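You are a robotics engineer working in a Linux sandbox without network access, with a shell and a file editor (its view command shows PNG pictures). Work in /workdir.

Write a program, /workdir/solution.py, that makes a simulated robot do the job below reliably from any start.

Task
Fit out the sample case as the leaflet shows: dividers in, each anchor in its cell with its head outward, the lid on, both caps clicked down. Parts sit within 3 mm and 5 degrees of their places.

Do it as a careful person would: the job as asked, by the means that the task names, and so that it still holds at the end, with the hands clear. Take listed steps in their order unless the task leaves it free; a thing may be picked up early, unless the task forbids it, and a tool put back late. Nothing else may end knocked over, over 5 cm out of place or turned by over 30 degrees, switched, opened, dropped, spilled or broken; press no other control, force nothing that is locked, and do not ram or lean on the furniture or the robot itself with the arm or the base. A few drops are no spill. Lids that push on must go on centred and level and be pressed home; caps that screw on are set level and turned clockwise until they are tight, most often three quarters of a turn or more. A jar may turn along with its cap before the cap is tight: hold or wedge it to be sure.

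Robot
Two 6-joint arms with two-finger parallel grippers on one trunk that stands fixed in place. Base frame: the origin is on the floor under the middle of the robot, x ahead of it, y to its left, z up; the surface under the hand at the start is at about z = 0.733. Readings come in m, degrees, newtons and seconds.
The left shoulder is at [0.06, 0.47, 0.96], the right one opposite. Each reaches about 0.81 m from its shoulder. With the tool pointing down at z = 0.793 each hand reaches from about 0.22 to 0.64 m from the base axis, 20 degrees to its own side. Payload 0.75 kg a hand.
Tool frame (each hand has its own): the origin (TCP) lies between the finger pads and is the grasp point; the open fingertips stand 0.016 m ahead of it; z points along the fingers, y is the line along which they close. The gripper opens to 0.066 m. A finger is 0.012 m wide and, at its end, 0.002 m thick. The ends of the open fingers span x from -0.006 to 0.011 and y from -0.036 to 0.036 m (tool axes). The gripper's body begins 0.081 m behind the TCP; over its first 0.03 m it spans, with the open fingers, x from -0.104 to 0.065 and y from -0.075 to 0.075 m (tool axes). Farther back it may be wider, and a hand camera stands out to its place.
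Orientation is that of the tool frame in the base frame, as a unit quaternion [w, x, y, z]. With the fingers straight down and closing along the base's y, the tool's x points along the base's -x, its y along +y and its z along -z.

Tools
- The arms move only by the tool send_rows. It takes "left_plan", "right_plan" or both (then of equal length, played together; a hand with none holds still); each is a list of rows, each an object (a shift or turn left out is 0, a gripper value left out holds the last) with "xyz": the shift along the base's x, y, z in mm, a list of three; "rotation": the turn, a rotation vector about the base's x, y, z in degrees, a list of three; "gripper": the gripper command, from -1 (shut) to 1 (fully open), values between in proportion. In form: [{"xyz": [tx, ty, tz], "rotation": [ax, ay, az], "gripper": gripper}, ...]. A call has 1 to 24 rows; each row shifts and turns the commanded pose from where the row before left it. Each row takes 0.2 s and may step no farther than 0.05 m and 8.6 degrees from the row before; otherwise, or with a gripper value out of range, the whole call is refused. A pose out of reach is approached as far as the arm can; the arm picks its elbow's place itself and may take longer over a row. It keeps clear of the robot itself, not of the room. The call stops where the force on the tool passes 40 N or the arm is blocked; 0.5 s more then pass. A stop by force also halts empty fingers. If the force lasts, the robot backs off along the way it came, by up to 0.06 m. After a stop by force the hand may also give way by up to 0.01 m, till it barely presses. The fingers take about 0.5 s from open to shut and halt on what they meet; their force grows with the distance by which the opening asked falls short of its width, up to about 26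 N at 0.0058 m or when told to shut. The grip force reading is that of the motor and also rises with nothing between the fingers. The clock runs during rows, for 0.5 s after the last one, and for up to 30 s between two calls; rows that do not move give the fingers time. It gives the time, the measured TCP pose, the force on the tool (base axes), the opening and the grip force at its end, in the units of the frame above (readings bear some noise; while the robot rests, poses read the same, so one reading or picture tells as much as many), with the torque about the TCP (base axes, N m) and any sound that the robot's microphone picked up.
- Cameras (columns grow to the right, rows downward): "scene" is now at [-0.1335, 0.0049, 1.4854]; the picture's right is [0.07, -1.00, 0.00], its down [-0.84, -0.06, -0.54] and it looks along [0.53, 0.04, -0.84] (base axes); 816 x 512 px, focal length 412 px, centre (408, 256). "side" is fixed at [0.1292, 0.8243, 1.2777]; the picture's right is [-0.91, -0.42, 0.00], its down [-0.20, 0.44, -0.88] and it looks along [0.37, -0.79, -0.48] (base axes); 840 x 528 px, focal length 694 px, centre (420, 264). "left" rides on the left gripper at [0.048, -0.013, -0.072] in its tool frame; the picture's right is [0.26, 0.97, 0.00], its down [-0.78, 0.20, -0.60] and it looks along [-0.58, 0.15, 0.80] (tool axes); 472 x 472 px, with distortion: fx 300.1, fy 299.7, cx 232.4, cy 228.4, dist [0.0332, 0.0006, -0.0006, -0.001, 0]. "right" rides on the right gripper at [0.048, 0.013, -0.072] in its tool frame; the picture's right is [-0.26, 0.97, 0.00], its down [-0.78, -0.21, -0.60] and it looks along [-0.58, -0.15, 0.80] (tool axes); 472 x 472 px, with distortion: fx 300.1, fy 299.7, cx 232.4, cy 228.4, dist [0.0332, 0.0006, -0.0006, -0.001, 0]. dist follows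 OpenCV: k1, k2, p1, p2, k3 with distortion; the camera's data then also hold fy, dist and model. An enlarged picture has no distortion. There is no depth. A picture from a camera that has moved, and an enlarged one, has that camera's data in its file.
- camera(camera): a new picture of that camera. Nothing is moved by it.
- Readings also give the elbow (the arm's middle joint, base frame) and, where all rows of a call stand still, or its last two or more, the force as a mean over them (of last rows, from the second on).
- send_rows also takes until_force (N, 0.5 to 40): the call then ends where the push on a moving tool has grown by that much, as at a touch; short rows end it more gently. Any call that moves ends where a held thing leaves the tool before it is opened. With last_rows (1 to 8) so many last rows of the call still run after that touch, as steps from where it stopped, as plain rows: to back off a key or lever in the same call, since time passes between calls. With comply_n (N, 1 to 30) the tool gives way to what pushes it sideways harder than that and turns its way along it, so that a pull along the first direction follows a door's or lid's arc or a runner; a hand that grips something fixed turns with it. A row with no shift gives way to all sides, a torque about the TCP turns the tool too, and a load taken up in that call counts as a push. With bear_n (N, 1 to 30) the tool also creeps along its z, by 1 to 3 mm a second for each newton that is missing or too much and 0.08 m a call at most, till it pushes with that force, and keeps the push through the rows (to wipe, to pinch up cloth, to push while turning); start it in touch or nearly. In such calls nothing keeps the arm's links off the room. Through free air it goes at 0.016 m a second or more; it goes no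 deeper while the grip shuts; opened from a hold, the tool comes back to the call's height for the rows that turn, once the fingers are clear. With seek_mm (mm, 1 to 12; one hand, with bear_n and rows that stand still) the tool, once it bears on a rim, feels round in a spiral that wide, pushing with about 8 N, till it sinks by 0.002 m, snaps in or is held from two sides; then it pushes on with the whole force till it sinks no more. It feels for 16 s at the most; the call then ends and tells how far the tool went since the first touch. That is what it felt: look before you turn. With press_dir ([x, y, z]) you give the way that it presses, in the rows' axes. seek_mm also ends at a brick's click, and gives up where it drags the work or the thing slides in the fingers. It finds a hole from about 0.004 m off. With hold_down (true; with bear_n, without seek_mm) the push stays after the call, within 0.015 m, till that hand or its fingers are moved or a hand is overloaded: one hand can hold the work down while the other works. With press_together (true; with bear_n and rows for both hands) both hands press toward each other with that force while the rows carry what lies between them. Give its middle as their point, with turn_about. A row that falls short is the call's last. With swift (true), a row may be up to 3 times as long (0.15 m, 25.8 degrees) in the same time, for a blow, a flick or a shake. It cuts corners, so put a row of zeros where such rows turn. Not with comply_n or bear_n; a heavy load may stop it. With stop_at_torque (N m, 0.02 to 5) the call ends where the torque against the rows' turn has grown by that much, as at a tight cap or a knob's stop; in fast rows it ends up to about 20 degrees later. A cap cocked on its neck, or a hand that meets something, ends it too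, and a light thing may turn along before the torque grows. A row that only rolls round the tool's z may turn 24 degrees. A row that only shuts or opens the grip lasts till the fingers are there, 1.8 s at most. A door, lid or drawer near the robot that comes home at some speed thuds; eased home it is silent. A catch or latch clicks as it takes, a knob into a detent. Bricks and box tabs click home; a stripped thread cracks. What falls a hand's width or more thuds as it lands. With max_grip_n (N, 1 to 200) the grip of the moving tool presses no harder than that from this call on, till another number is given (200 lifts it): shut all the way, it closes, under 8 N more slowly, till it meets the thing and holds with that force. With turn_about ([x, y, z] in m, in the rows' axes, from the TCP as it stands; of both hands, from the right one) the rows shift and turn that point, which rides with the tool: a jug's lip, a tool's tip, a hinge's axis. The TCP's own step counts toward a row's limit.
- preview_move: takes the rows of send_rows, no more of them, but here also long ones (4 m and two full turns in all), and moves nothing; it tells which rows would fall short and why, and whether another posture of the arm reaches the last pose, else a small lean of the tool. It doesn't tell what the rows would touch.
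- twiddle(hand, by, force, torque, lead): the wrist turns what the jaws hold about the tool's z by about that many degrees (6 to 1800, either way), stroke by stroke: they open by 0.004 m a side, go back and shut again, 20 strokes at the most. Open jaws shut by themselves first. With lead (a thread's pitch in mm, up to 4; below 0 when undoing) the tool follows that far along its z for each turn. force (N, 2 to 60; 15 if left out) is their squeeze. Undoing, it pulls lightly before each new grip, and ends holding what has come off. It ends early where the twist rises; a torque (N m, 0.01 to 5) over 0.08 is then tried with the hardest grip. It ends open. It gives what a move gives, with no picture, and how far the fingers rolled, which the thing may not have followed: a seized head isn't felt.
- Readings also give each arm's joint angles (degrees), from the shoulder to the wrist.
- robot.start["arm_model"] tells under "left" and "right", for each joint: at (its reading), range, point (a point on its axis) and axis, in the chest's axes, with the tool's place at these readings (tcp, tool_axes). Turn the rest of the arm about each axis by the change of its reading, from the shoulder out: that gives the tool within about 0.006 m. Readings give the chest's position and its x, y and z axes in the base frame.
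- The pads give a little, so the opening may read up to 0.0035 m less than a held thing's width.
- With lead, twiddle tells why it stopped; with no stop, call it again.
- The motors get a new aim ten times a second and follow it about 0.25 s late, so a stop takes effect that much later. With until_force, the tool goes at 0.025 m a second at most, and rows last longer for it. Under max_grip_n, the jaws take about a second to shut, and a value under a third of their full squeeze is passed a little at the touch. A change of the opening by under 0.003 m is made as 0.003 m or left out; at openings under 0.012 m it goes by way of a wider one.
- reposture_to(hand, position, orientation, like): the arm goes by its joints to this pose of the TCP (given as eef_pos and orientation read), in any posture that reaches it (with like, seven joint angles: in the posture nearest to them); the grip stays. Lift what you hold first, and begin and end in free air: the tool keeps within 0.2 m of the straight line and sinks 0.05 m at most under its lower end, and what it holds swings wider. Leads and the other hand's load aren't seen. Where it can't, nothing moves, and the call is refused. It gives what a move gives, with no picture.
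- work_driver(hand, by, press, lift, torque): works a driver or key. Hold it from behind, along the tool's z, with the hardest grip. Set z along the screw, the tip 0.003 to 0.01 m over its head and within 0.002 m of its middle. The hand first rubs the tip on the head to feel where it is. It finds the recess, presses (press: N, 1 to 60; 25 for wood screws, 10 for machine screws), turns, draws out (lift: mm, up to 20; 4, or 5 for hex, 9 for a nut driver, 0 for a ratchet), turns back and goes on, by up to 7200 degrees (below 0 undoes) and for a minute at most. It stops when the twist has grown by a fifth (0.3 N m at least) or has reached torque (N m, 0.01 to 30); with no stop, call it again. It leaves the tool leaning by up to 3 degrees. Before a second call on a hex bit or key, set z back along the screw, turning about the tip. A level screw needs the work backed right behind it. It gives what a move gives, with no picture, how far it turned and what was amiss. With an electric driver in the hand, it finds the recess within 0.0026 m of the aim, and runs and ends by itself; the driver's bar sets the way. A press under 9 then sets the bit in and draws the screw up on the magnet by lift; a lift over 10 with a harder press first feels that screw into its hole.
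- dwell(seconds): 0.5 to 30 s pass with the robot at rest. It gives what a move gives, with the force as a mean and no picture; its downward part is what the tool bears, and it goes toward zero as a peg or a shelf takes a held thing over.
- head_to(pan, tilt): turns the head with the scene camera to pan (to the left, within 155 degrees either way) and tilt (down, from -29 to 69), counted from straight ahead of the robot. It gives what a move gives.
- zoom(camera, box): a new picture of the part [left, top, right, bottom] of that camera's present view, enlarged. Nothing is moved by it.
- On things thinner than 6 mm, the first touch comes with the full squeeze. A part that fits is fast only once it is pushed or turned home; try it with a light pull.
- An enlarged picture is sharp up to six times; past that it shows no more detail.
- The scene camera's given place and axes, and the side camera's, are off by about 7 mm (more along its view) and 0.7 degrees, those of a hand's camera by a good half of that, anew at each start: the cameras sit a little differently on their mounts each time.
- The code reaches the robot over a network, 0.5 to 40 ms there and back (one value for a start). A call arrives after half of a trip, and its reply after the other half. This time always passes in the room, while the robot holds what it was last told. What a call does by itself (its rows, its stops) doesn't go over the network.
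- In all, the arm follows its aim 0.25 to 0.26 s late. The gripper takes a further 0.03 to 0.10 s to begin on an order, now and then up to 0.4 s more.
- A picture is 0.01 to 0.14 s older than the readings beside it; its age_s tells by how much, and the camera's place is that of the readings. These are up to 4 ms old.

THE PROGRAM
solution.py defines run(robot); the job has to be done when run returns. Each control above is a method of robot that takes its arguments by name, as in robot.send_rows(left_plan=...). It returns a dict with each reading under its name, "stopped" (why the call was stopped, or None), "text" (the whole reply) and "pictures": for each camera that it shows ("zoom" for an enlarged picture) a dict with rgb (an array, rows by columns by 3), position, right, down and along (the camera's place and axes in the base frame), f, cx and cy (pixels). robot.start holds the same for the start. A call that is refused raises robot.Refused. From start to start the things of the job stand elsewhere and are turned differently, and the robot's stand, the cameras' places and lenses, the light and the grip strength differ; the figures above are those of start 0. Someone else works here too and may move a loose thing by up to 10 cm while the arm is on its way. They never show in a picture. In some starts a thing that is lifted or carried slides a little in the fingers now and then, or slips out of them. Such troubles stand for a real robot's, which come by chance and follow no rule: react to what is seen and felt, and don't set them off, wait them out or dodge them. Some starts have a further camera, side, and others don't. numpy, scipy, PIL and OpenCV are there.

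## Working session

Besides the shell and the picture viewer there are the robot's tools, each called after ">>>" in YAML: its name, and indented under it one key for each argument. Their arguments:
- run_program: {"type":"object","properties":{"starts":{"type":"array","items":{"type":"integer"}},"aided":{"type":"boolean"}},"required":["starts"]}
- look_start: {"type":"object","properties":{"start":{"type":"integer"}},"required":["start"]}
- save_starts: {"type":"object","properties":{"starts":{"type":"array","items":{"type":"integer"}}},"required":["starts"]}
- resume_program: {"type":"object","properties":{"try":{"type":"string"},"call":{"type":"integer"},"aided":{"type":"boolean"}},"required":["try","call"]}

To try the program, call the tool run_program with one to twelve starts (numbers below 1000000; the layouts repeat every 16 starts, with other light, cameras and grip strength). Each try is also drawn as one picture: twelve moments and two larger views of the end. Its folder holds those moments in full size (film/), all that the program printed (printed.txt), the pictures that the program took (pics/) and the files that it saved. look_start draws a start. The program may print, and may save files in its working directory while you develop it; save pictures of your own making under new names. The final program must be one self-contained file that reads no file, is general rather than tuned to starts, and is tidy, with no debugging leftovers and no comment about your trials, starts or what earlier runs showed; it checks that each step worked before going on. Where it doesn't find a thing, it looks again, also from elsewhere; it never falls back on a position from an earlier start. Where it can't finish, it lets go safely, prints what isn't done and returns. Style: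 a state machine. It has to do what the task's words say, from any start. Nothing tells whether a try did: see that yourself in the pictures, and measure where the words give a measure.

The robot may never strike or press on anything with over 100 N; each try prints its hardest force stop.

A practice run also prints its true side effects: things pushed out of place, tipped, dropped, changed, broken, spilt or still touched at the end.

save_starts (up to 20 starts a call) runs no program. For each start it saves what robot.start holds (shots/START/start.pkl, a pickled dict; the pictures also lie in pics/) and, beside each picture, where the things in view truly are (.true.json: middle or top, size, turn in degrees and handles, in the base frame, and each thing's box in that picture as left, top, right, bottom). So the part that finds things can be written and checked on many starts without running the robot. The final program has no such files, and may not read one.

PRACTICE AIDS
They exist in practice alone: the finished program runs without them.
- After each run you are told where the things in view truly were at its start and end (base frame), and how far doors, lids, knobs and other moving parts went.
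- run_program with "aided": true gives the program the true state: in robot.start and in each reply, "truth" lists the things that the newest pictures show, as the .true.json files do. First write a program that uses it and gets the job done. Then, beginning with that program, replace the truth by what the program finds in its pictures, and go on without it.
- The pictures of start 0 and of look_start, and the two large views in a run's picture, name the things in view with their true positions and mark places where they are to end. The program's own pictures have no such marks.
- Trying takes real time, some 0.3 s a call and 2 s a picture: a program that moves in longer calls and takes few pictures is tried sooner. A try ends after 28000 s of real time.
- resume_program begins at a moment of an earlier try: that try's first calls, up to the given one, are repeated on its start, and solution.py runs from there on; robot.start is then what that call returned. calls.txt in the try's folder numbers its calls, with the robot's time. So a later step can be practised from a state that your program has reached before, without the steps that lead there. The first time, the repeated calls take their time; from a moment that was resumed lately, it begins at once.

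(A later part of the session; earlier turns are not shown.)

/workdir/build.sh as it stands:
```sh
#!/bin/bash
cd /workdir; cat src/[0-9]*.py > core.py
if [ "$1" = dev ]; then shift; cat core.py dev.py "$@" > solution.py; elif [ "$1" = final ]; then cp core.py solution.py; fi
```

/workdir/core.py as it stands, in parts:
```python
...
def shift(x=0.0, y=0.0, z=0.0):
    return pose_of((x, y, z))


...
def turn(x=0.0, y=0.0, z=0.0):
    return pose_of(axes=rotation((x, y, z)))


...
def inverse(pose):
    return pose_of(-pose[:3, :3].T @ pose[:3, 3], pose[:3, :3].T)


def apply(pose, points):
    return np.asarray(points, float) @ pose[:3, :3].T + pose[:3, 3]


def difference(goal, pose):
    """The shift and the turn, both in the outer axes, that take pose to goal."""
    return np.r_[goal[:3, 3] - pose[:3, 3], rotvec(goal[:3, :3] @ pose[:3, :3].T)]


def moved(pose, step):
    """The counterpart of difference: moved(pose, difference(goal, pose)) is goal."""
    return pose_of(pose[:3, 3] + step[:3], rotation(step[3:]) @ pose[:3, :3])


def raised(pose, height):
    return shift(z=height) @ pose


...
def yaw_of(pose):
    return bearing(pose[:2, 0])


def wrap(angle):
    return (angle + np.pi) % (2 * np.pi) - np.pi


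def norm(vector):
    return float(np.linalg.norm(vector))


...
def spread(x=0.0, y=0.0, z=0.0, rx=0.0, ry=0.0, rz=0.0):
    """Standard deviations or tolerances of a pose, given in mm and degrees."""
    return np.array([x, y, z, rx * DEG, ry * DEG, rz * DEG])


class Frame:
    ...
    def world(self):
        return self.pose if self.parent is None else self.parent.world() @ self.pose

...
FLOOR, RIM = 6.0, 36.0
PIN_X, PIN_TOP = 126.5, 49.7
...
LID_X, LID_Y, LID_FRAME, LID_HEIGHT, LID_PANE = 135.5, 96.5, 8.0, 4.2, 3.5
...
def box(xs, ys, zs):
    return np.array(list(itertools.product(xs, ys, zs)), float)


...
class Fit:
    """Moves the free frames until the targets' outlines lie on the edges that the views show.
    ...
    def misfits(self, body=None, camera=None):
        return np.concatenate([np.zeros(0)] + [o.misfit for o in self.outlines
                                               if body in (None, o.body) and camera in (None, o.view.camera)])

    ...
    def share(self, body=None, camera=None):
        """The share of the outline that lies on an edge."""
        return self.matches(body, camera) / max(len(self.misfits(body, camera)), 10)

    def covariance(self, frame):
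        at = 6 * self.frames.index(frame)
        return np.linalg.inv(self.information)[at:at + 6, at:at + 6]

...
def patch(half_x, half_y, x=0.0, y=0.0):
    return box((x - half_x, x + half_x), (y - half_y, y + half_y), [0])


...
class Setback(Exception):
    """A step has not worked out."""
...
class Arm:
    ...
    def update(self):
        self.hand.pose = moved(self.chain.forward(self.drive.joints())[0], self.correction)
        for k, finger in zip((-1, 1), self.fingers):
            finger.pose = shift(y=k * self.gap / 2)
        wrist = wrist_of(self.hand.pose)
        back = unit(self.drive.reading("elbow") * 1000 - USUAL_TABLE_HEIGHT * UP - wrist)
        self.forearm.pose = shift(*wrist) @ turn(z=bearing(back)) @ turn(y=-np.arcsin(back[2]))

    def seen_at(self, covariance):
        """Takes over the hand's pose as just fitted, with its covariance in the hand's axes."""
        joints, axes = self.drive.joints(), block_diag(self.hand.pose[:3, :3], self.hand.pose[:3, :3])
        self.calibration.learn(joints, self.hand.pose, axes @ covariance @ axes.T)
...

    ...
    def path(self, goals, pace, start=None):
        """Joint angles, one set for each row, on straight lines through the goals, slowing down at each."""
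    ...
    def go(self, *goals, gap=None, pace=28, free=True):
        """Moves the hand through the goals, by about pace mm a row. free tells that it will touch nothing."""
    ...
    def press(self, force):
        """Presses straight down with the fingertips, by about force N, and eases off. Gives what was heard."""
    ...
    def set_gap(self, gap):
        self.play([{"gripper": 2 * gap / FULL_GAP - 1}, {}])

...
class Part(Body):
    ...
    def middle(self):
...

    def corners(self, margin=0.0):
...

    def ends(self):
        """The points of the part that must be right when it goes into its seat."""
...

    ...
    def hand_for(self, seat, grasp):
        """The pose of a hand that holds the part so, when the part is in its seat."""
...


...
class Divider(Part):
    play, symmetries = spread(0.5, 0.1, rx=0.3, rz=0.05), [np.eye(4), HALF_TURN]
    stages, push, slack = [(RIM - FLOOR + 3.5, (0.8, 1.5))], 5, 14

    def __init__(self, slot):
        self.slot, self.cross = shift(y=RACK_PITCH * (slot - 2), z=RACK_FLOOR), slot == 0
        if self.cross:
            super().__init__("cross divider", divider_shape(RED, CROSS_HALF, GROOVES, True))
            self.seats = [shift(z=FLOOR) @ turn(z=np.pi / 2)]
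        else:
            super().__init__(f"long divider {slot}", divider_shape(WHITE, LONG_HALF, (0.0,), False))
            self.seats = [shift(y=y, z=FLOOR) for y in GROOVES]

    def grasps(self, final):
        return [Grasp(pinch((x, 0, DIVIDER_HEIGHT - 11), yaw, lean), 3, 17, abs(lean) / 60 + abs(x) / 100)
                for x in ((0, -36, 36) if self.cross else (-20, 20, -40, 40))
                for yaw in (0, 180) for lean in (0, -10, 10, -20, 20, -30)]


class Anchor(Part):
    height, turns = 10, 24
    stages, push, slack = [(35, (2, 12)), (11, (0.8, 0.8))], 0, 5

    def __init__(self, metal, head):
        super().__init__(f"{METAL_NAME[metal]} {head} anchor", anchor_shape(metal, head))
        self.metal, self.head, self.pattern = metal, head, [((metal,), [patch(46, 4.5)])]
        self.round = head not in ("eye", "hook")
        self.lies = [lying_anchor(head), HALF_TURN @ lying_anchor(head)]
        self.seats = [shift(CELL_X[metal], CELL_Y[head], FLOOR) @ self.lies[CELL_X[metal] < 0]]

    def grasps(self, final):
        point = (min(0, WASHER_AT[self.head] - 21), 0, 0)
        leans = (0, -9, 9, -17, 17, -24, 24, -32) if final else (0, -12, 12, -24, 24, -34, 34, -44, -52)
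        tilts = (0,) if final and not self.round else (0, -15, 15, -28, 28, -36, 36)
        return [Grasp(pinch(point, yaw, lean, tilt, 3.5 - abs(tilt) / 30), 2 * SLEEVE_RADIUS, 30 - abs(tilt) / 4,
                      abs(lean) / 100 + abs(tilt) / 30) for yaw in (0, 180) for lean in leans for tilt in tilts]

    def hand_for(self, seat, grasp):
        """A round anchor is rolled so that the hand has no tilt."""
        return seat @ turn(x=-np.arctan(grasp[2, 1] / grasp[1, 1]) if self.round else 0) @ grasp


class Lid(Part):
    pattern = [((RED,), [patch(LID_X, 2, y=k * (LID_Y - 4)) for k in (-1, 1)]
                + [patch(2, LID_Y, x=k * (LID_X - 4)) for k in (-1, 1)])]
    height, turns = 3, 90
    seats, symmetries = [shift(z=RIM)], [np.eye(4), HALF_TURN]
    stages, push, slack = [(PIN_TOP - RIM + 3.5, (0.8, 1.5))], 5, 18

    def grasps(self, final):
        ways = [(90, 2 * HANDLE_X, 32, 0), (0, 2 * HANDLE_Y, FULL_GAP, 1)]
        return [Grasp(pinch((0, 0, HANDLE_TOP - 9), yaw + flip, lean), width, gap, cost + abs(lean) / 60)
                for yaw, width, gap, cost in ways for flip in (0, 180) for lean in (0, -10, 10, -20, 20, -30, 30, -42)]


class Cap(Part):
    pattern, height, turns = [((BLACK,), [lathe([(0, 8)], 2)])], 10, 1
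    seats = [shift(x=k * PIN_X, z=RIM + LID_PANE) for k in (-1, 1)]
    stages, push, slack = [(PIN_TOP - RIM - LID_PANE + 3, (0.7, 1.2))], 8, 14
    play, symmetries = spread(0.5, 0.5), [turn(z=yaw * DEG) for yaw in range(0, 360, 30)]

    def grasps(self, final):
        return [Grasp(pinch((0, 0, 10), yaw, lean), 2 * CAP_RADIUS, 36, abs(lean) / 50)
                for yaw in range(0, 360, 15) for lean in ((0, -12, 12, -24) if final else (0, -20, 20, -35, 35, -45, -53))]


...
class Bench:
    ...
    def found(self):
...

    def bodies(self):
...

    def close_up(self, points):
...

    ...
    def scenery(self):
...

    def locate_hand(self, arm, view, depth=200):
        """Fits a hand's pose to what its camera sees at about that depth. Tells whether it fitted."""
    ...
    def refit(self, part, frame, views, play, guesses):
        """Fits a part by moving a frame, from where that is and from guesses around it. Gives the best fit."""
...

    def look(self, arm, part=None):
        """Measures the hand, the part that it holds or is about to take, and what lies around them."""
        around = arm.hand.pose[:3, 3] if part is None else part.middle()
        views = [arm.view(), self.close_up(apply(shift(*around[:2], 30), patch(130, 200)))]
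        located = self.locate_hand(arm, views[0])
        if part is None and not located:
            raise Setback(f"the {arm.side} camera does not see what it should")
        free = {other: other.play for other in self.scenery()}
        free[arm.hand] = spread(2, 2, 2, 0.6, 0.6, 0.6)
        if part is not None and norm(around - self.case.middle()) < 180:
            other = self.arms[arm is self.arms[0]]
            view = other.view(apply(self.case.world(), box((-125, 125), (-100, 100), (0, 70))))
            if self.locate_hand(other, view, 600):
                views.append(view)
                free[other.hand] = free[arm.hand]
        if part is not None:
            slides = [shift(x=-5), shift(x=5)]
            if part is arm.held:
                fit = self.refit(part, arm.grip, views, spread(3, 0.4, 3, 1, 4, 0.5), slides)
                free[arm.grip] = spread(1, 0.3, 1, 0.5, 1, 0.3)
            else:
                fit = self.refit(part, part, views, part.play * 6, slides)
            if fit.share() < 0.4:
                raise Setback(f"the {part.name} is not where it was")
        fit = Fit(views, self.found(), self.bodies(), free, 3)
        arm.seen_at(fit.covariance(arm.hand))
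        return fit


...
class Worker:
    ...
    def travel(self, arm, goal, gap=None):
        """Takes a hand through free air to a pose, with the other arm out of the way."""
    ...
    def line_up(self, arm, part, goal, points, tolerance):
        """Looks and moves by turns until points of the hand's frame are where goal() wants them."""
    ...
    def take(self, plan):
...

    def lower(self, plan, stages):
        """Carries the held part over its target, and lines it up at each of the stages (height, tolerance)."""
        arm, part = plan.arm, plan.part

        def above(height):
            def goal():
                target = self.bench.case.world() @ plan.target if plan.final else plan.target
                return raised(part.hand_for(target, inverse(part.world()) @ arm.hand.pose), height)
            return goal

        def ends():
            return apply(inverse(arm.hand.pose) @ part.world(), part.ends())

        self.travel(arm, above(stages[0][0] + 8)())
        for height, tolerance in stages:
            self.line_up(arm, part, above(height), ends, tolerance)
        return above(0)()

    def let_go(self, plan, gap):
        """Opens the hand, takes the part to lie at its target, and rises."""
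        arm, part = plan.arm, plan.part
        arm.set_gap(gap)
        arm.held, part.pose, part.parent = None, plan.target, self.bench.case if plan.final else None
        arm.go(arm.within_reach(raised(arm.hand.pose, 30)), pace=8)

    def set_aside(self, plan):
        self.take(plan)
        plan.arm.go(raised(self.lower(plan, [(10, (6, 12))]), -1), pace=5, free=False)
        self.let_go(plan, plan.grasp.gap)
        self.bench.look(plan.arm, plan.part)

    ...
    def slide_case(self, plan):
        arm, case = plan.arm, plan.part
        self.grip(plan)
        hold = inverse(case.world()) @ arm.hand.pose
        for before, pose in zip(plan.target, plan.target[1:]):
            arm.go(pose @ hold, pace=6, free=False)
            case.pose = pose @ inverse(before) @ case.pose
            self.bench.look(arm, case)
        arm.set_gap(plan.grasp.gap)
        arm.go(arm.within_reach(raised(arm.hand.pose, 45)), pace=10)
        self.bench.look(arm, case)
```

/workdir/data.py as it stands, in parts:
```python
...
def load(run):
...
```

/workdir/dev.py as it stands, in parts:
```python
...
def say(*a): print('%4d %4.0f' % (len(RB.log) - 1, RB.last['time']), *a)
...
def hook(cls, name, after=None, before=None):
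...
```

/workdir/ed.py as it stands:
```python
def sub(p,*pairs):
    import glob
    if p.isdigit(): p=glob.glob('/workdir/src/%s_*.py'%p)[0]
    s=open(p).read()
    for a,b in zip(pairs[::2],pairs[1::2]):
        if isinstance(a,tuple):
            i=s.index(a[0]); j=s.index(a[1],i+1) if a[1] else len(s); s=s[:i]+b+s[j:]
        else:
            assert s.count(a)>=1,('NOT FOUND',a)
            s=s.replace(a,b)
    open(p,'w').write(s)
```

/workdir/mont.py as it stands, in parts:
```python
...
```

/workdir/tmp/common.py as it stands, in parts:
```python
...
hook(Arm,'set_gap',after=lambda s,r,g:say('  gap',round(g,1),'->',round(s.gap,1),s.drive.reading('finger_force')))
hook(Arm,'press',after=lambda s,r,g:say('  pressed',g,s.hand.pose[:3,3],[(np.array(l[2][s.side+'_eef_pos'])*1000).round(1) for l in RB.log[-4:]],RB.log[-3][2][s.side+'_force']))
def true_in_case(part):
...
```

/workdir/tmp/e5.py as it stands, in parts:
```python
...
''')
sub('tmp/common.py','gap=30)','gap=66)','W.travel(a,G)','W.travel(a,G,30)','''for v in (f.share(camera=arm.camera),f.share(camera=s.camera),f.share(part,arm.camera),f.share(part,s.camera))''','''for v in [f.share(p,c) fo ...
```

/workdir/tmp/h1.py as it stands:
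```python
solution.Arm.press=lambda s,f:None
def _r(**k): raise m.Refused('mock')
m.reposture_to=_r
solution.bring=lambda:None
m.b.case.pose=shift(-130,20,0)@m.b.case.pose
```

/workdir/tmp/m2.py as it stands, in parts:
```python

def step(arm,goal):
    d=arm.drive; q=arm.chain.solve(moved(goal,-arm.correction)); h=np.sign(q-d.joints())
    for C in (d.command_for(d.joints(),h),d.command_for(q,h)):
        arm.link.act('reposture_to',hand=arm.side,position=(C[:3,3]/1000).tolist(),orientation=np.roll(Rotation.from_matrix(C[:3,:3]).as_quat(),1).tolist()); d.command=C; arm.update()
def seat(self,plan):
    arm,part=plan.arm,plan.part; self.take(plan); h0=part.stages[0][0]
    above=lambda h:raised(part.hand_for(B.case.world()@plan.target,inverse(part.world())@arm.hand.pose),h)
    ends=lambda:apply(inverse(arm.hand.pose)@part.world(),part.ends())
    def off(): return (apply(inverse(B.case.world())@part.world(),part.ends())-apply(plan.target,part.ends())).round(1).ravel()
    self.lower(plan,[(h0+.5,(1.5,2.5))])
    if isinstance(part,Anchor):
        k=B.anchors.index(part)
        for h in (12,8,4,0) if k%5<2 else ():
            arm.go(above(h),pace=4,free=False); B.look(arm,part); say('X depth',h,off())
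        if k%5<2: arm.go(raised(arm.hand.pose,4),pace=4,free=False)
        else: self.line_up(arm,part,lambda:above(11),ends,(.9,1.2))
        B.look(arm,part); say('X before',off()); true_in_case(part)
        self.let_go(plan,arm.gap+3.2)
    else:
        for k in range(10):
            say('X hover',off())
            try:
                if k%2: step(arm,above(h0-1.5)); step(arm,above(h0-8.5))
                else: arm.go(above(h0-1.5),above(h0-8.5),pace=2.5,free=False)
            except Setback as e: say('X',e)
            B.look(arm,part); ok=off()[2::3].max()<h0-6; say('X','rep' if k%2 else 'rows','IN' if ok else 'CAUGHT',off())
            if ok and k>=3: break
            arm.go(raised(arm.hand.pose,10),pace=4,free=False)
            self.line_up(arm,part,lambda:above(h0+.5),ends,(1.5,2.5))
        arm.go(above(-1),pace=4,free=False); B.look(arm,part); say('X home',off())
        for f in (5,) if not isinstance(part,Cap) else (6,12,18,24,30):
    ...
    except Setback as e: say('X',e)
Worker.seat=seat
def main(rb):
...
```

```bash
cd /workdir && for s in 6 1 5 3; do echo == $s; sed 's/  */ /g' runs/019_start$s/printed.txt | grep ' X \|Setback:\|CASE\|Error' | cut -c1-190; done;  sed 's/  */ /g' runs/019_start6/printed.txt | awk '/X hover/{p=1} p' | head -30 | cut -c1-170
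```

```text
== 6
 166 224 CASE off [ 7.09 6.62 -0. 0. 0. 2.12]
 199 281 X hover [-0.7 -0.6 34.2 -0.8 -0.6 34.4]
 203 284 X rows IN [ 0.1 -0.1 25.8 0.2 -0.1 25.2]
 207 287 X hover [ 0.7 0.1 34.4 1. 0.1 33.4]
 214 291 X rep IN [-0.5 -0.2 24.1 -0.1 -0.2 24.2]
 218 294 X hover [-0.8 0.6 34.2 -0.4 0.6 33.7]
 222 297 X rows CAUGHT [-0.2 -0.4 27.6 0.2 -0.4 24.7]
 226 300 X hover [ 1.3 -0.1 35.2 0.4 -0.1 32.4]
 233 304 X rep IN [-0.4 0.4 26.5 -0.3 0.4 25.9]
 237 308 X home [-1.8 0.5 1.1 -0.9 0.5 0.6]
KeyError: 'right_eef_pos'
== 1
 185 251 CASE off [ 4.89 5.85 -0. 0. 0. 1.13]
 214 307 X hover [ 0.5 0.3 33.7 0.5 0.3 33.1]
 218 311 X rows IN [ 0.7 0. 26.3 1. 0. 26.7]
 227 318 X hover [ 1.2 -0.1 34.9 1. -0.1 34.8]
 234 322 X rep IN [ 1.2 0.2 25.3 0.8 0.2 25.7]
 243 328 X hover [ 1. -0.6 33.8 0.8 -0.6 33.6]
 247 332 X rows CAUGHT [-2.9 0.3 29.8 -2.2 0.3 29.3]
 257 340 X hover [-0.8 0.2 33.7 -0.4 0.2 33.3]
 264 344 X rep CAUGHT [-1.9 0.1 29.5 -1.6 0.1 29.2]
 272 349 X hover [-0.9 -0.1 34.5 -0.3 -0.1 34.4]
 276 353 X rows IN [ 0.4 -0. 26.2 0.3 -0. 26.6]
 280 356 X home [ 0.4 -0.1 -0. 1.7 -0. -0.9]
KeyError: 'right_eef_pos'
== 5
 202 256 CASE off [12.31 2.95 0. 0. 0. 2.36]
 228 291 X hover [-0.4 0.8 34.2 -0.5 0.8 34.4]
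 232 295 X rows IN [ 0.5 -0.3 25.8 -0.3 -0.4 25.8]
 240 300 X hover [ 0.5 0.2 35.2 0.5 0.2 35.3]
 247 304 X rep CAUGHT [-0.2 0.9 27.9 0.3 0.9 28.9]
 257 312 X hover [-0.1 -0.1 34.6 0.3 -0.1 34.4]
 261 315 X rows IN [ 1. 0.5 25.2 -0.7 0.5 25.9]
 271 323 X hover [-0.4 -0.3 32.9 -0.7 -0.3 33.3]
 278 327 X rep CAUGHT [-0.4 0.6 28.2 -0.8 0.6 28.5]
 286 332 X hover [-0.2 -0.2 33.7 0.1 -0.2 34.4]
 290 336 X rows IN [ 0.9 -0.3 25.6 -0.1 -0.3 25.2]
 294 339 X home [ 1.1 0.6 -0.2 -0.9 0.6 0.8]
KeyError: 'right_eef_pos'
== 3
 186 245 CASE off [ 4.36 2.36 0. 0. -0. -0.53]
 216 287 X hover [-0.2 1.1 33.4 -0.1 1.1 35. ]
 220 290 X rows CAUGHT [-1. 0.8 33. -1.7 0.8 34.4]
 229 297 X hover [-0.6 0.3 33.5 -0.4 0.3 33.5]
 236 300 X rep CAUGHT [-1.1 1.6 32. -1.7 1.6 32.5]
 244 305 X hover [ 0.1 -0.6 33.3 0.8 -0.6 33.1]
 248 308 X rows CAUGHT [-0.5 0.5 30.9 -0.7 0.5 31.8]
 256 313 X hover [ 0.3 -0.2 35.2 -0.4 -0.2 34.4]
 263 317 X rep CAUGHT [-0.6 0.7 30.1 -0.3 0.7 31.6]
 271 321 X hover [-0.3 -0. 34.1 -0.8 -0. 34.6]
 275 324 X rows CAUGHT [ 0.3 -0.4 30.2 0. -0.4 29.7]
 283 329 X hover [-0.3 0.5 34.5 -0.3 0.5 34.8]
 290 333 X rep CAUGHT [-1.1 -0.2 29.7 -1.5 -0.2 29.6]
 305 344 X hover [-0.8 -0.2 33.5 -0.7 -0.2 33.1]
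 309 347 X rows CAUGHT [-1.3 0.9 31.5 -1.6 0.9 32.5]
 318 353 X hover [ 0. 0.3 34.9 0.8 0.3 34.4]
 325 357 X rep CAUGHT [-0.6 1.5 31.1 -0.4 1.5 33.6]
 333 362 X hover [ 0. -0.4 35. 0.8 -0.4 33.9]
 337 365 X rows CAUGHT [-1.3 1.8 30.9 -2.2 1.8 31.8]
 345 370 X hover [ 0.4 0. 34.2 0.9 0. 34.4]
 352 374 X rep CAUGHT [-0.4 0. 30.6 0.2 0. 31.4]
 364 382 X home [-4.4 3.9 35.8 -4.5 2.8 15.2]
KeyError: 'right_eef_pos'
 199 281 X hover [-0.7 -0.6 34.2 -0.8 -0.6 34.4]
 200 284 go [319. 31. 63.] miss [-0.5 -0.6 -0. 0.1 -0.2 0. ]
 203 284 look r cross divider 0.95 0.97 0.95 0.99 0.00 0.99 dh [-0.1 0.3 -0.5 0. 0.1 -0. ] grip [ 0.7 0.9 -0.6 -0.2 0.7 -0.1]
 203 284 X rows IN [ 0.1 -0.1 25.8 0.2 -0.1 25.2]
 204 287 go [318. 31. 72.] miss [ 0.7 -1. -1.7 -0.1 -0.1 0.1]
 207 287 look r cross divider 0.95 0.97 0.96 0.99 0.00 0.98 dh [-0.5 0.2 -0.1 -0. 0.1 -0. ] grip [ 0.7 0.9 -0.7 -0.1 0.8 -0.1]
 207 287 X hover [ 0.7 0.1 34.4 1. 0.1 33.4]
 214 291 look r cross divider 0.94 0.98 0.96 0.98 0.00 1.00 dh [ 0.2 0.7 0.1 0.1 0.1 -0. ] grip [ 0.6 0.8 -0.3 -0.1 0.8 -0.1]
 214 291 X rep IN [-0.5 -0.2 24.1 -0.1 -0.2 24.2]
 215 294 go [318. 31. 71.] miss [ 0.8 0.3 -0.7 0. -0.2 0. ]
 218 294 look r cross divider 0.94 0.96 0.96 0.98 0.00 0.99 dh [-0.2 -0.7 -0.1 -0.1 -0. 0.1] grip [ 0.7 0.9 -0.7 -0. 0.8 -0.1]
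 218 294 X hover [-0.8 0.6 34.2 -0.4 0.6 33.7]
 219 297 go [318. 30. 62.] miss [-1. -0.5 0.2 0.2 -0.1 -0.1]
 222 297 look r cross divider 0.94 0.97 0.95 1.00 0.00 0.98 dh [ 0. 0.2 -0.3 -0. 0.1 -0. ] grip [ 1.1 1. -1.5 0.2 1.7 -0.4]
 222 297 X rows CAUGHT [-0.2 -0.4 27.6 0.2 -0.4 24.7]
 223 300 go [317. 30. 72.] miss [ 0.5 -0.5 -2.2 -0.3 -0.1 0. ]
 226 300 look r cross divider 0.94 0.97 0.96 0.99 0.00 1.00 dh [-0.1 0.1 -0.2 -0. -0. -0. ] grip [ 1. 1. -1.5 0.1 1.5 -0. ]
 226 300 X hover [ 1.3 -0.1 35.2 0.4 -0.1 32.4]
 233 304 look r cross divider 0.95 0.97 0.95 0.99 0.00 0.99 dh [-0.2 0.1 -0.2 0. -0. -0. ] grip [ 1.2 1. -1.7 0. 1.6 -0. ]
 233 304 X rep IN [-0.4 0.4 26.5 -0.3 0.4 25.9]
 234 308 go [318. 30. 35.] miss [-0.9 -0.4 1.4 0.2 -0.1 0.4]
 237 308 look r cross divider 0.99 0.97 0.96 0.99 0.00 1.00 dh [0.1 0.1 0.3 0.1 0.1 0.1] grip [ 1.3 1. -1.9 0.1 1.7 0. ]
 237 308 X home [-1.8 0.5 1.1 -0.9 0.5 0.6]
CRASH
Traceback (most recent call last):
 File "solution.py", line 1740, in run
 try: (globals().get('main') or _real_run)(RB)
 ~~~~~~~~~~~~~~~~~~~~~~~~~~~~~~~~~~~~^^^^
 File "solution.py", line 1833, in main
 for x in B.dividers+B.anchors+[B.lid]+B.caps: fit(x)
```

```bash
cd /workdir; d=runs/019_start3; sed 's/  */ /g' $d/printed.txt | awk '$1>=200 && $1<=222 || $1>=350' | head -24 | cut -c1-170; python3 mont.py tmp/a.png 1 0.75 $d/o0220.jpg $d/o0364.jpg
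```

```text
 200 271 go [ 309. -345. 40.] miss [ 1. 0.9 1.2 0.2 -0.1 0.4]
 201 273 go [ 309. -345. 40.] miss [-1.3 0.2 -1.9 0. 0.1 0.2]
 202 274 go [ 309. -345. 40.] miss [ 1.1 0.5 1.3 0.2 -0.1 -0.2]
 204 274 look r cross divider 0.91 0.99 0.00 0.97 0.94 0.00 dh [ 0. -0.2 -0.2 0. -0.1 -0. ]
 205 276 gap 0 -> 2.0 24.1
 206 278 go [ 310. -345. 66.] miss [ 0.9 -0.5 1.1 -0.1 -0.3 0.2]
 207 279 go [ 311. -345. 98.] miss [0.2 0.4 0.8 0.1 0.2 0.1]
 208 284 go [308. 35. 80.] miss [ 0.3 -0.3 -0.1 0.2 -0. -0.2]
 211 284 look r cross divider 0.60 0.46 0.00 0.93 0.00 0.00 dh [0. 0. 0. 0. 0. 0.] grip [ 0.9 -0.6 -3.5 0.2 -1.4 0.3]
 212 286 go [307. 34. 69.] miss [ 1.1 -0.2 0.4 -0. -0.1 -0.1]
 213 287 go [307. 34. 69.] miss [ 1.1 -0.1 0.4 0.1 -0.1 0. ]
 216 287 look r cross divider 0.76 0.47 0.00 0.98 0.00 0.00 dh [0. 0. 0. 0. 0. 0.] grip [ 0.8 -0.7 -2.9 0.1 -1. 0.3]
 216 287 X hover [-0.2 1.1 33.4 -0.1 1.1 35. ]
 217 290 go [307. 34. 60.] miss [ 0.7 1.1 8.8 0.3 -0.3 0.1]
 220 290 look r cross divider 0.74 0.47 0.00 0.96 0.00 0.00 dh [0. 0. 0. 0. 0. 0.] grip [ 0.8 -0.7 -2.6 -0.2 -0.9 0.1]
 220 290 X rows CAUGHT [-1. 0.8 33. -1.7 0.8 34.4]
 221 293 go [308. 35. 79.] miss [ 0.5 -0.9 -1.8 -0.1 -0.1 0. ]
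 352 374 look r cross divider 0.79 0.44 0.00 0.98 0.00 0.00 dh [ 0. 0.6 0.5 0.2 0. -0. ] grip [-0.8 -1.6 2.1 -0.8 -3.6 0.3]
 352 374 X rep CAUGHT [-0.4 0. 30.6 0.2 0. 31.4]
 353 376 go [308. 31. 81.] miss [ 0. -1.3 -2.6 -0.2 -0.1 -0.1]
 356 376 look r cross divider 0.76 0.44 0.00 0.98 0.00 0.00 dh [ 0. 0.2 0.2 0.1 0. -0.1] grip [-0.8 -1.6 2.2 -0.8 -3.6 0.4]
 357 378 go [308. 30. 74.] miss [-0.4 0.2 0.8 0. -0. 0.2]
 360 378 look r cross divider 0.79 0.45 0.00 1.00 0.00 0.00 dh [ 0. 0.2 0.1 0. 0. -0.1] grip [-0.9 -1.7 2.3 -0.8 -3.6 0.4]
 361 382 go [308. 30. 39.] miss [ 5. 5.3 29.8 1.7 -1.3 -0.1]
```

View /workdir/tmp/a.png

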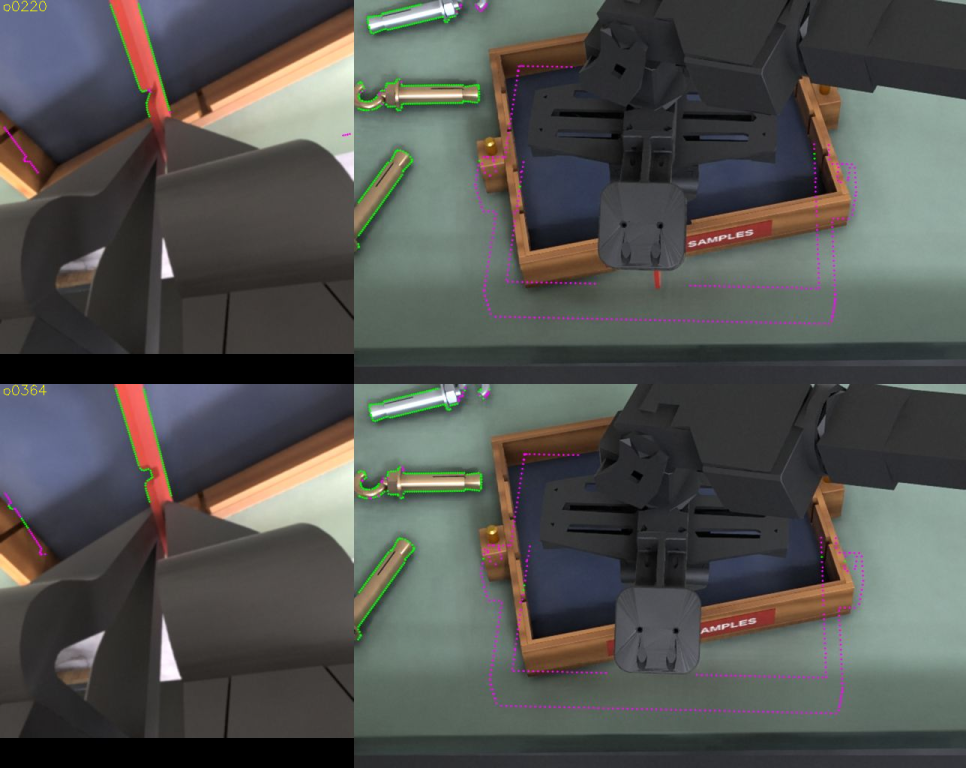

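```bash
cd /workdir && cat > moves.py <<'EOF'
import pickle,sys,numpy as np
log=pickle.load(open(sys.argv[1]+'/log.pkl','rb')); last=None
for i,(n,k,o) in enumerate(log):
    for t in o.get('truth') or []:
        if sys.argv[2] in t['name'] and o['pictures']:
            c=np.array(t['centre'])*1000
            if last is None or np.linalg.norm(c-last)>float(sys.argv[3]): print(i,c,t['yaw'],end='; '); last=c
EOF
python3 moves.py runs/019_start3 case 1.5; echo; sed 's/  */ /g' runs/019_start3/printed.txt | awk '$1>=178 && $1<=196' | cut -c1-120
```

```text
0 [529. -36. 762.] -91.0; 143 [517. -26. 762.] -90.0; 147 [506. -19. 762.] -89.0; 151 [493. -12. 762.] -87.0; 155 [481.  -5. 762.] -86.0; 159 [469.   1. 762.] -85.0; 163 [456.   8. 762.] -83.0; 167 [442.  13. 762.] -82.0; 171 [428.  20. 762.] -80.0; 175 [413.  26. 762.] -79.0; 179 [399.  32. 762.] -77.0; 
 178 240 go [275. 144. 34.] miss [ 6.6 1.5 1.4 -0.6 -0.2 1.2]
 181 240 look l case 0.99 0.01 0.55 0.99 0.01 0.96 dh [-1.6 2.4 -0. 0. -0.3 -1.5]
 182 243 gap 26 -> 25.7 0.0
 183 245 go [274. 146. 79.] miss [ 0.7 0.8 0.2 0.1 -0.2 0.2]
 186 245 look l case 0.99 0.04 0.50 0.99 0.01 0.96 dh [-1.1 1.1 -1.7 1. 2.4 -1. ]
 186 245 CASE off [ 4.36 2.36 0. 0. -0. -0.53]
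 186 245 SEAT cross divider right
 188 255 go [290. 520. 300.] miss [ 0.3 0.8 -2.3 0.3 0.4 0.3]
 189 257 go [ 108. -481. 302.] miss [-0.2 0.8 -0.3 -0.3 -0.5 -0. ]
 190 261 go [ 308. -345. 72.] miss [ 0.1 -0.1 -1.7 -0.3 0.3 0.3]
 192 261 look r cross divider 0.88 0.99 0.00 0.98 0.97 0.00 dh [-0.7 0.6 -0.2 0.6 -0.1 -0.1]
 193 264 go [ 309. -345. 40.] miss [-0. -0.6 -1.4 -0.1 0.5 -0. ]
 194 265 go [ 309. -345. 40.] miss [ 0.9 0.3 1.3 -0.2 -0.1 -0.3]
 195 267 go [ 309. -345. 40.] miss [-0.5 -0.8 -1.8 -0.2 0.2 -0.3]
 196 268 go [ 309. -345. 40.] miss [-1.2 0.3 0.7 0.1 0.2 0.3]
```

```bash
cd /workdir && sed 's/  */ /g' runs/019_start3/printed.txt | awk '$1>=128 && $1<=157' | cut -c1-120; sed 's/  */ /g' runs/012_start3/printed.txt | awk '$1>=152 && $1<=182' | grep ' go' | cut -c1-120; python3 - <<'EOF'
import pickle
log=pickle.load(open('/workdir/runs/019_start3/log.pkl','rb'))
for i in range(141,183):
    o=log[i][2]
    if 'left_eef_pos' in o: print(i,o['left_eef_pos'],o['left_finger_gap'],o['left_finger_force'],o['left_force'])
EOF
d=runs/019_start3; python3 mont.py tmp/a.png 1 0.6 $d/o0145.jpg $d/o0181.jpg
```

```text
 130 192 go [457. 83. 66.] miss [-0.5 0.8 0.2 0.3 0.1 -0.3]
 133 192 look l case 1.00 0.98 0.77 1.00 0.97 0.95 dh [-0.9 -0.9 -0.3 0.5 -0.1 -0.7]
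 134 195 go [457. 83. 34.] miss [-0.5 -1.3 2.1 -0. -0.2 -0.4]
 135 197 go [457. 83. 34.] miss [-0.7 -1.2 0.2 -0. -0.1 -0.2]
 136 198 go [457. 83. 34.] miss [-0.9 -0.8 0.4 0.1 0. 0.2]
 137 199 go [457. 83. 34.] miss [-1. -0.4 0.4 0.1 0. 0.2]
 140 199 look l case 0.88 0.98 0.77 0.88 0.97 0.96 dh [-0. -0.2 -0.1 -0.4 -0.2 0.1]
 141 202 gap 0 -> 7.7 24.2
 142 204 go [438. 89. 34.] miss [ 4. 2.5 0. -0.1 -0.3 0.5]
 145 204 look l case 0.99 0.43 0.83 0.99 0.06 0.96 dh [-3. 0.2 0.1 -0.3 -0.3 -1.2]
 146 208 go [420. 95. 34.] miss [ 5.4 2.4 0.3 -0.4 -0.5 0.5]
 149 208 look l case 0.96 0.41 0.79 0.96 0.04 0.97 dh [-3.5 0.9 0.6 -0.1 -0.2 -1. ]
 150 212 go [402. 101. 34.] miss [ 5. 2.5 0.9 -0.3 -0.6 0.7]
 153 212 look l case 0.97 0.17 0.78 0.97 0.04 0.96 dh [-2.3 1.1 -0. -0.1 -0.2 -1.2]
 154 216 go [384. 107. 34.] miss [ 5.8 2.1 0.8 -0.5 -0.3 0.8]
 157 216 look l case 0.97 0.04 0.69 0.97 0.02 0.97 dh [-2.7 1.6 0.1 -0. -0.3 -1.4]
 153 211 go [439. 90. 34.] miss [ 2.6 2.2 0.1 -0.1 -0.3 0.6]
 156 214 go [421. 96. 34.] miss [ 4.9 2.8 -0.7 0. -0. 1.1]
 159 217 go [402. 102. 34.] miss [ 5.6 3.4 -0.7 -0. -0.1 1.3]
 162 220 go [384. 108. 34.] miss [ 4.7 4.1 -0.8 -0. 0.2 1.4]
 165 223 go [366. 114. 34.] miss [5.5 3.5 0.1 0.2 0.2 1.4]
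 168 226 go [348. 120. 34.] miss [ 6. 3. -0.3 -0.1 0.1 1.4]
 171 229 go [330. 126. 34.] miss [ 4.3 3.3 0.1 -0.1 -0.1 1.5]
 174 232 go [312. 132. 34.] miss [ 4.3 2.5 0.1 -0.3 -0.1 1.5]
 177 235 go [293. 139. 34.] miss [ 4.9 2.5 0.5 -0.2 0. 1.4]
 180 237 go [275. 145. 34.] miss [ 5.5 2. 0.1 -0.4 -0.2 1.4]
141 [0.4577, 0.0666, 0.7723] 0.0077 24.2 [6.7, -7.8, 0.4]
142 [0.4435, 0.0751, 0.7723] 0.0077 24.6 [10.3, -9.2, -4.4]
146 [0.4297, 0.0808, 0.7723] 0.0077 24.0 [11.9, -10.8, -4.4]
150 [0.4145, 0.086, 0.7722] 0.0077 24.0 [8.8, -7.7, -4.5]
154 [0.3994, 0.0905, 0.772] 0.0077 23.8 [11.4, -10.1, -6.5]
158 [0.3842, 0.0946, 0.772] 0.0077 23.8 [10.0, -9.8, -5.4]
162 [0.3688, 0.0989, 0.7719] 0.0077 23.9 [10.1, -10.3, 0.0]
166 [0.3519, 0.1022, 0.7718] 0.0077 23.8 [9.3, -9.4, 0.5]
170 [0.3347, 0.1062, 0.7717] 0.0077 24.0 [9.7, -8.2, -0.4]
174 [0.3179, 0.1096, 0.7716] 0.0077 23.9 [8.1, -8.4, -0.2]
178 [0.301, 0.1132, 0.7717] 0.0077 24.0 [7.5, -6.8, -0.1]
182 [0.2949, 0.1116, 0.7704] 0.0257 0.0 [6.3, -8.6, -5.3]
```

View /workdir/tmp/a.png

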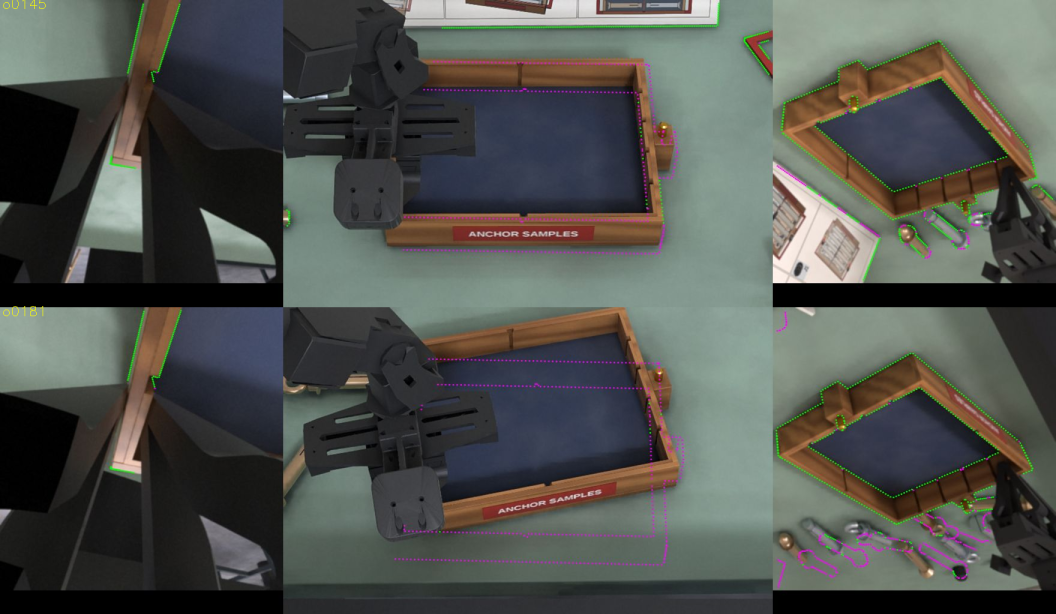

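```bash
cd /workdir && cat > tmp/e6.py <<'EOF'
import sys; sys.path.insert(0,'.')
from ed import sub
sub('80',('    def look(self',None),'''    def follow(self, part, view):
        """Refits a thing that may have shifted a little on the table, in a view of the head's camera."""
        for reach in (3, 12, 25):
            before = part.pose
            Fit([view], [part], self.bodies(), {part: spread(reach, reach, rz=reach / 3)}, reach)
            fit = Fit([view], [part], self.bodies(), {part: spread(1, 1, rz=0.3)}, 3)
            if len(fit.misfits()) < 20 or fit.share() > 0.72:
                return
            part.pose = before
        raise Setback(f"the {part.name} is not where it was")

    def look(self, arm, part=None):
        """Measures the hand, the part that it holds or is about to take, and what lies around them."""
        around = arm.hand.pose[:3, 3] if part is None else part.middle()
        at_case = part is not None and norm(around - self.case.middle()) < 170
        views = [arm.view(), self.close_up(self.case.corners(35) if at_case else
                                           apply(shift(*around[:2], 30), patch(130, 200)))]
        free = {other: other.play for other in self.scenery()}
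        free[arm.hand] = spread(2, 2, 2, 0.6, 0.6, 0.6)
        if at_case:
            self.follow(self.case, views[1])
            other = self.arms[arm is self.arms[0]]
            other.update()
            view = other.view(apply(self.case.world(), box((-125, 125), (-100, 100), (0, 70))))
            if self.locate_hand(other, view, 600):
                views.append(view)
                free[other.hand] = free[arm.hand]
        if not self.locate_hand(arm, views[0]) and part is None:
            raise Setback(f"the {arm.side} camera does not see what it should")
        if part is not None:
            slides = [shift(x=-5), shift(x=5)]
            if part is arm.held:
                fit = self.refit(part, arm.grip, views, spread(3, 0.4, 3, 1, 4, 0.5), slides)
                free[arm.grip] = spread(1, 0.3, 1, 0.5, 1, 0.3)
            else:
                fit = self.refit(part, part, views, part.play * 6, slides)
            if fit.share() < 0.4:
                raise Setback(f"the {part.name} is not where it was")
        fit = Fit(views, self.found(), self.bodies(), free, 3)
        arm.seen_at(fit.covariance(arm.hand))
        return fit

''')
sub('88',('    def lower(self','    def let_go'),'''    def aim(self, plan, height):
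        """The pose of the hand in which the part that it holds is at a height over its target."""
        target = self.bench.case.world() @ plan.target if plan.final else plan.target
        return raised(plan.part.hand_for(target, inverse(plan.part.world()) @ plan.arm.hand.pose), height)

    def hover(self, plan, height, tolerance):
        arm, part = plan.arm, plan.part
        self.line_up(arm, part, lambda: self.aim(plan, height),
                     lambda: apply(inverse(arm.hand.pose) @ part.world(), part.ends()), tolerance)

    def height(self, plan):
        """Looks how far the higher end of the part is over its seat."""
        part = plan.part
        self.bench.look(plan.arm, part)
        return (apply(part.world(), part.ends()) - apply(self.bench.case.world() @ plan.target, part.ends()))[:, 2].max()

    def thread(self, plan):
        """Lowers the held part into its grooves or onto its pins. Where it catches, it is lifted and tried again."""
        arm, entry = plan.arm, plan.part.entry
        for _ in range(8):
            self.hover(plan, entry + 4, (1.3, 2.5))
            arm.go(self.aim(plan, entry + 2), self.aim(plan, entry - 5), pace=2.5, free=False)
            if self.height(plan) < entry - 0.9:
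                arm.go(self.aim(plan, entry - 11), pace=2.5, free=False)
                if self.height(plan) < entry - 4:
                    arm.go(self.aim(plan, -1), pace=4, free=False)
                    return
            arm.go(raised(arm.hand.pose, 7), pace=4, free=False)
        raise Setback(f"the {plan.part.name} does not go in")

''',('        plan.arm.go(raised(self.lower','        self.let_go(plan, plan.grasp'),'''        self.travel(plan.arm, self.aim(plan, 16))
        self.hover(plan, 12, (6, 10))
        plan.arm.go(self.aim(plan, -1), pace=5, free=False)
''',('        hold = inverse(case','        arm.set_gap(plan.grasp.gap)'),'''        hold, lag = inverse(case.world()) @ arm.hand.pose, np.zeros(6)
        for pose in plan.target[1:] + plan.target[-1:]:
            aim, before = moved(pose, lag), arm.hand.pose
            arm.go(aim @ hold, pace=6, free=False)
            case.pose = flat(arm.hand.pose @ inverse(before) @ case.pose)
            self.bench.follow(case, self.bench.close_up(case.corners(35)))
            lag = difference(aim, case.pose)
            if np.abs(lag / spread(25, 25, 1, 1, 1, 8)).max() > 1:
                break
        arm.go(arm.hand.pose, free=False)
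''')
sub('10','def wrap(angle):','''def flat(pose):
    """The pose, let down level onto the table."""
    return shift(*pose[:2, 3]) @ turn(z=yaw_of(pose))


def wrap(angle):''')
sub('70','stages, push, slack = [(RIM - FLOOR + 3.5, (0.8, 1.5))], 5, 14','entry, slack = RIM - FLOOR, 14','stages, push, slack = [(35, (2, 12)), (11, (0.8, 0.8))], 0, 5','entry, slack = RIM - FLOOR, 3.2',
'stages, push, slack = [(PIN_TOP - RIM + 3.5, (0.8, 1.5))], 5, 18','entry, slack = PIN_TOP - RIM, 18','stages, push, slack = [(PIN_TOP - RIM - LID_PANE + 3, (0.7, 1.2))], 8, 14','entry, slack = PIN_TOP - RIM - LID_PANE, 14')
sub('tmp/common.py','RB.log[-4:]','RB.log[-3:]')
sub('tmp/m2.py',('def step(','Worker.seat=seat'),'''def seat(self,plan):
    arm,part=plan.arm,plan.part; self.take(plan); self.travel(arm,self.aim(plan,part.entry+12))
    def off(): return (apply(inverse(B.case.world())@part.world(),part.ends())-apply(plan.target,part.ends())).round(1).ravel()
    if isinstance(part,Anchor):
        k=B.anchors.index(part); self.hover(plan,36,(2,12))
        for h in (12,8,4,0) if k%5<2 else ():
            arm.go(self.aim(plan,h),pace=4,free=False); B.look(arm,part); say('X depth',h,off())
        if k%5<2: arm.go(raised(arm.hand.pose,4),pace=4,free=False); B.look(arm,part)
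        else: self.hover(plan,11,(.9,1.2))
        say('X before',off()); true_in_case(part)
    else:
        self.thread(plan); B.look(arm,part); say('X home',off())
        for f in (5,) if not isinstance(part,Cap) else (6,12,18,24,30):
            arm.press(f); B.look(arm,part); say('X pressed',f,off())
    self.let_go(plan,arm.gap+part.slack)
    try: B.look(arm,part)
    except Setback as e: say('X',e)
hook(Worker,'height',after=lambda s,r,p:say('X height',round(r,1)))
''')
EOF
python3 tmp/e6.py; ./build.sh dev tmp/common.py tmp/m2.py; echo 'solution.Arm.press=lambda s,f:None' > tmp/h1.py; export OMP_NUM_THREADS=1; timeout 500 python3 -u mock.py 6 tmp/h1.py > tmp/mock3.txt; sed 's/  */ /g' tmp/mock3.txt | grep -v ' go\|look\|gap\| X \|TRUE' | cut -c1-170
```

```text
 26 13 vs truth: mm [0.3 0.9 0.1 0.1 0.1 0.4 1. 0.2 0. 0.1] deg [0. 0. 0. 0. 0. 0. 0. 0. 0. 0.]
 26 13 missing []
 62 63 WAY [485.84 86.47] -74.47702049923143 [353. 30.] -84.47702049923144 ['first cap', 'second cap']
 62 63 ASIDE first cap
 81 90 ASIDE second cap
 107 121 SLIDE left [-14.6 -92.5 34. ] 11
 146 154 CASE off [-0.15 -0.03 -0. -0. 0. 0. ]
 146 154 SEAT cross divider right
 188 202 SEAT long divider 1 right
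 228 237 SEAT long divider 2 right
 266 263 SEAT long divider 3 right
 304 288 SEAT long divider 4 right
MOCK hit left long divider 3
MOCK hit left long divider 4
MOCK hit left long divider 3
MOCK hit left long divider 4
 463 422 SEAT silver eye anchor left
MOCK hit left long divider 4
MOCK hit left long divider 4
 503 455 SEAT silver hook anchor left
MOCK hit left long divider 3
MOCK hit left long divider 4
MOCK hit left long divider 3
MOCK hit left long divider 4
MOCK hit left long divider 3
MOCK hit left long divider 4
 542 483 SEAT silver dome anchor left
 568 504 SEAT silver stud anchor left
 595 530 SEAT silver countersunk anchor left
 621 553 SEAT lid right
 661 586 SEAT first cap right
 713 618 SEAT second cap left
 767 656 END wall 486 cpu 482



 
```

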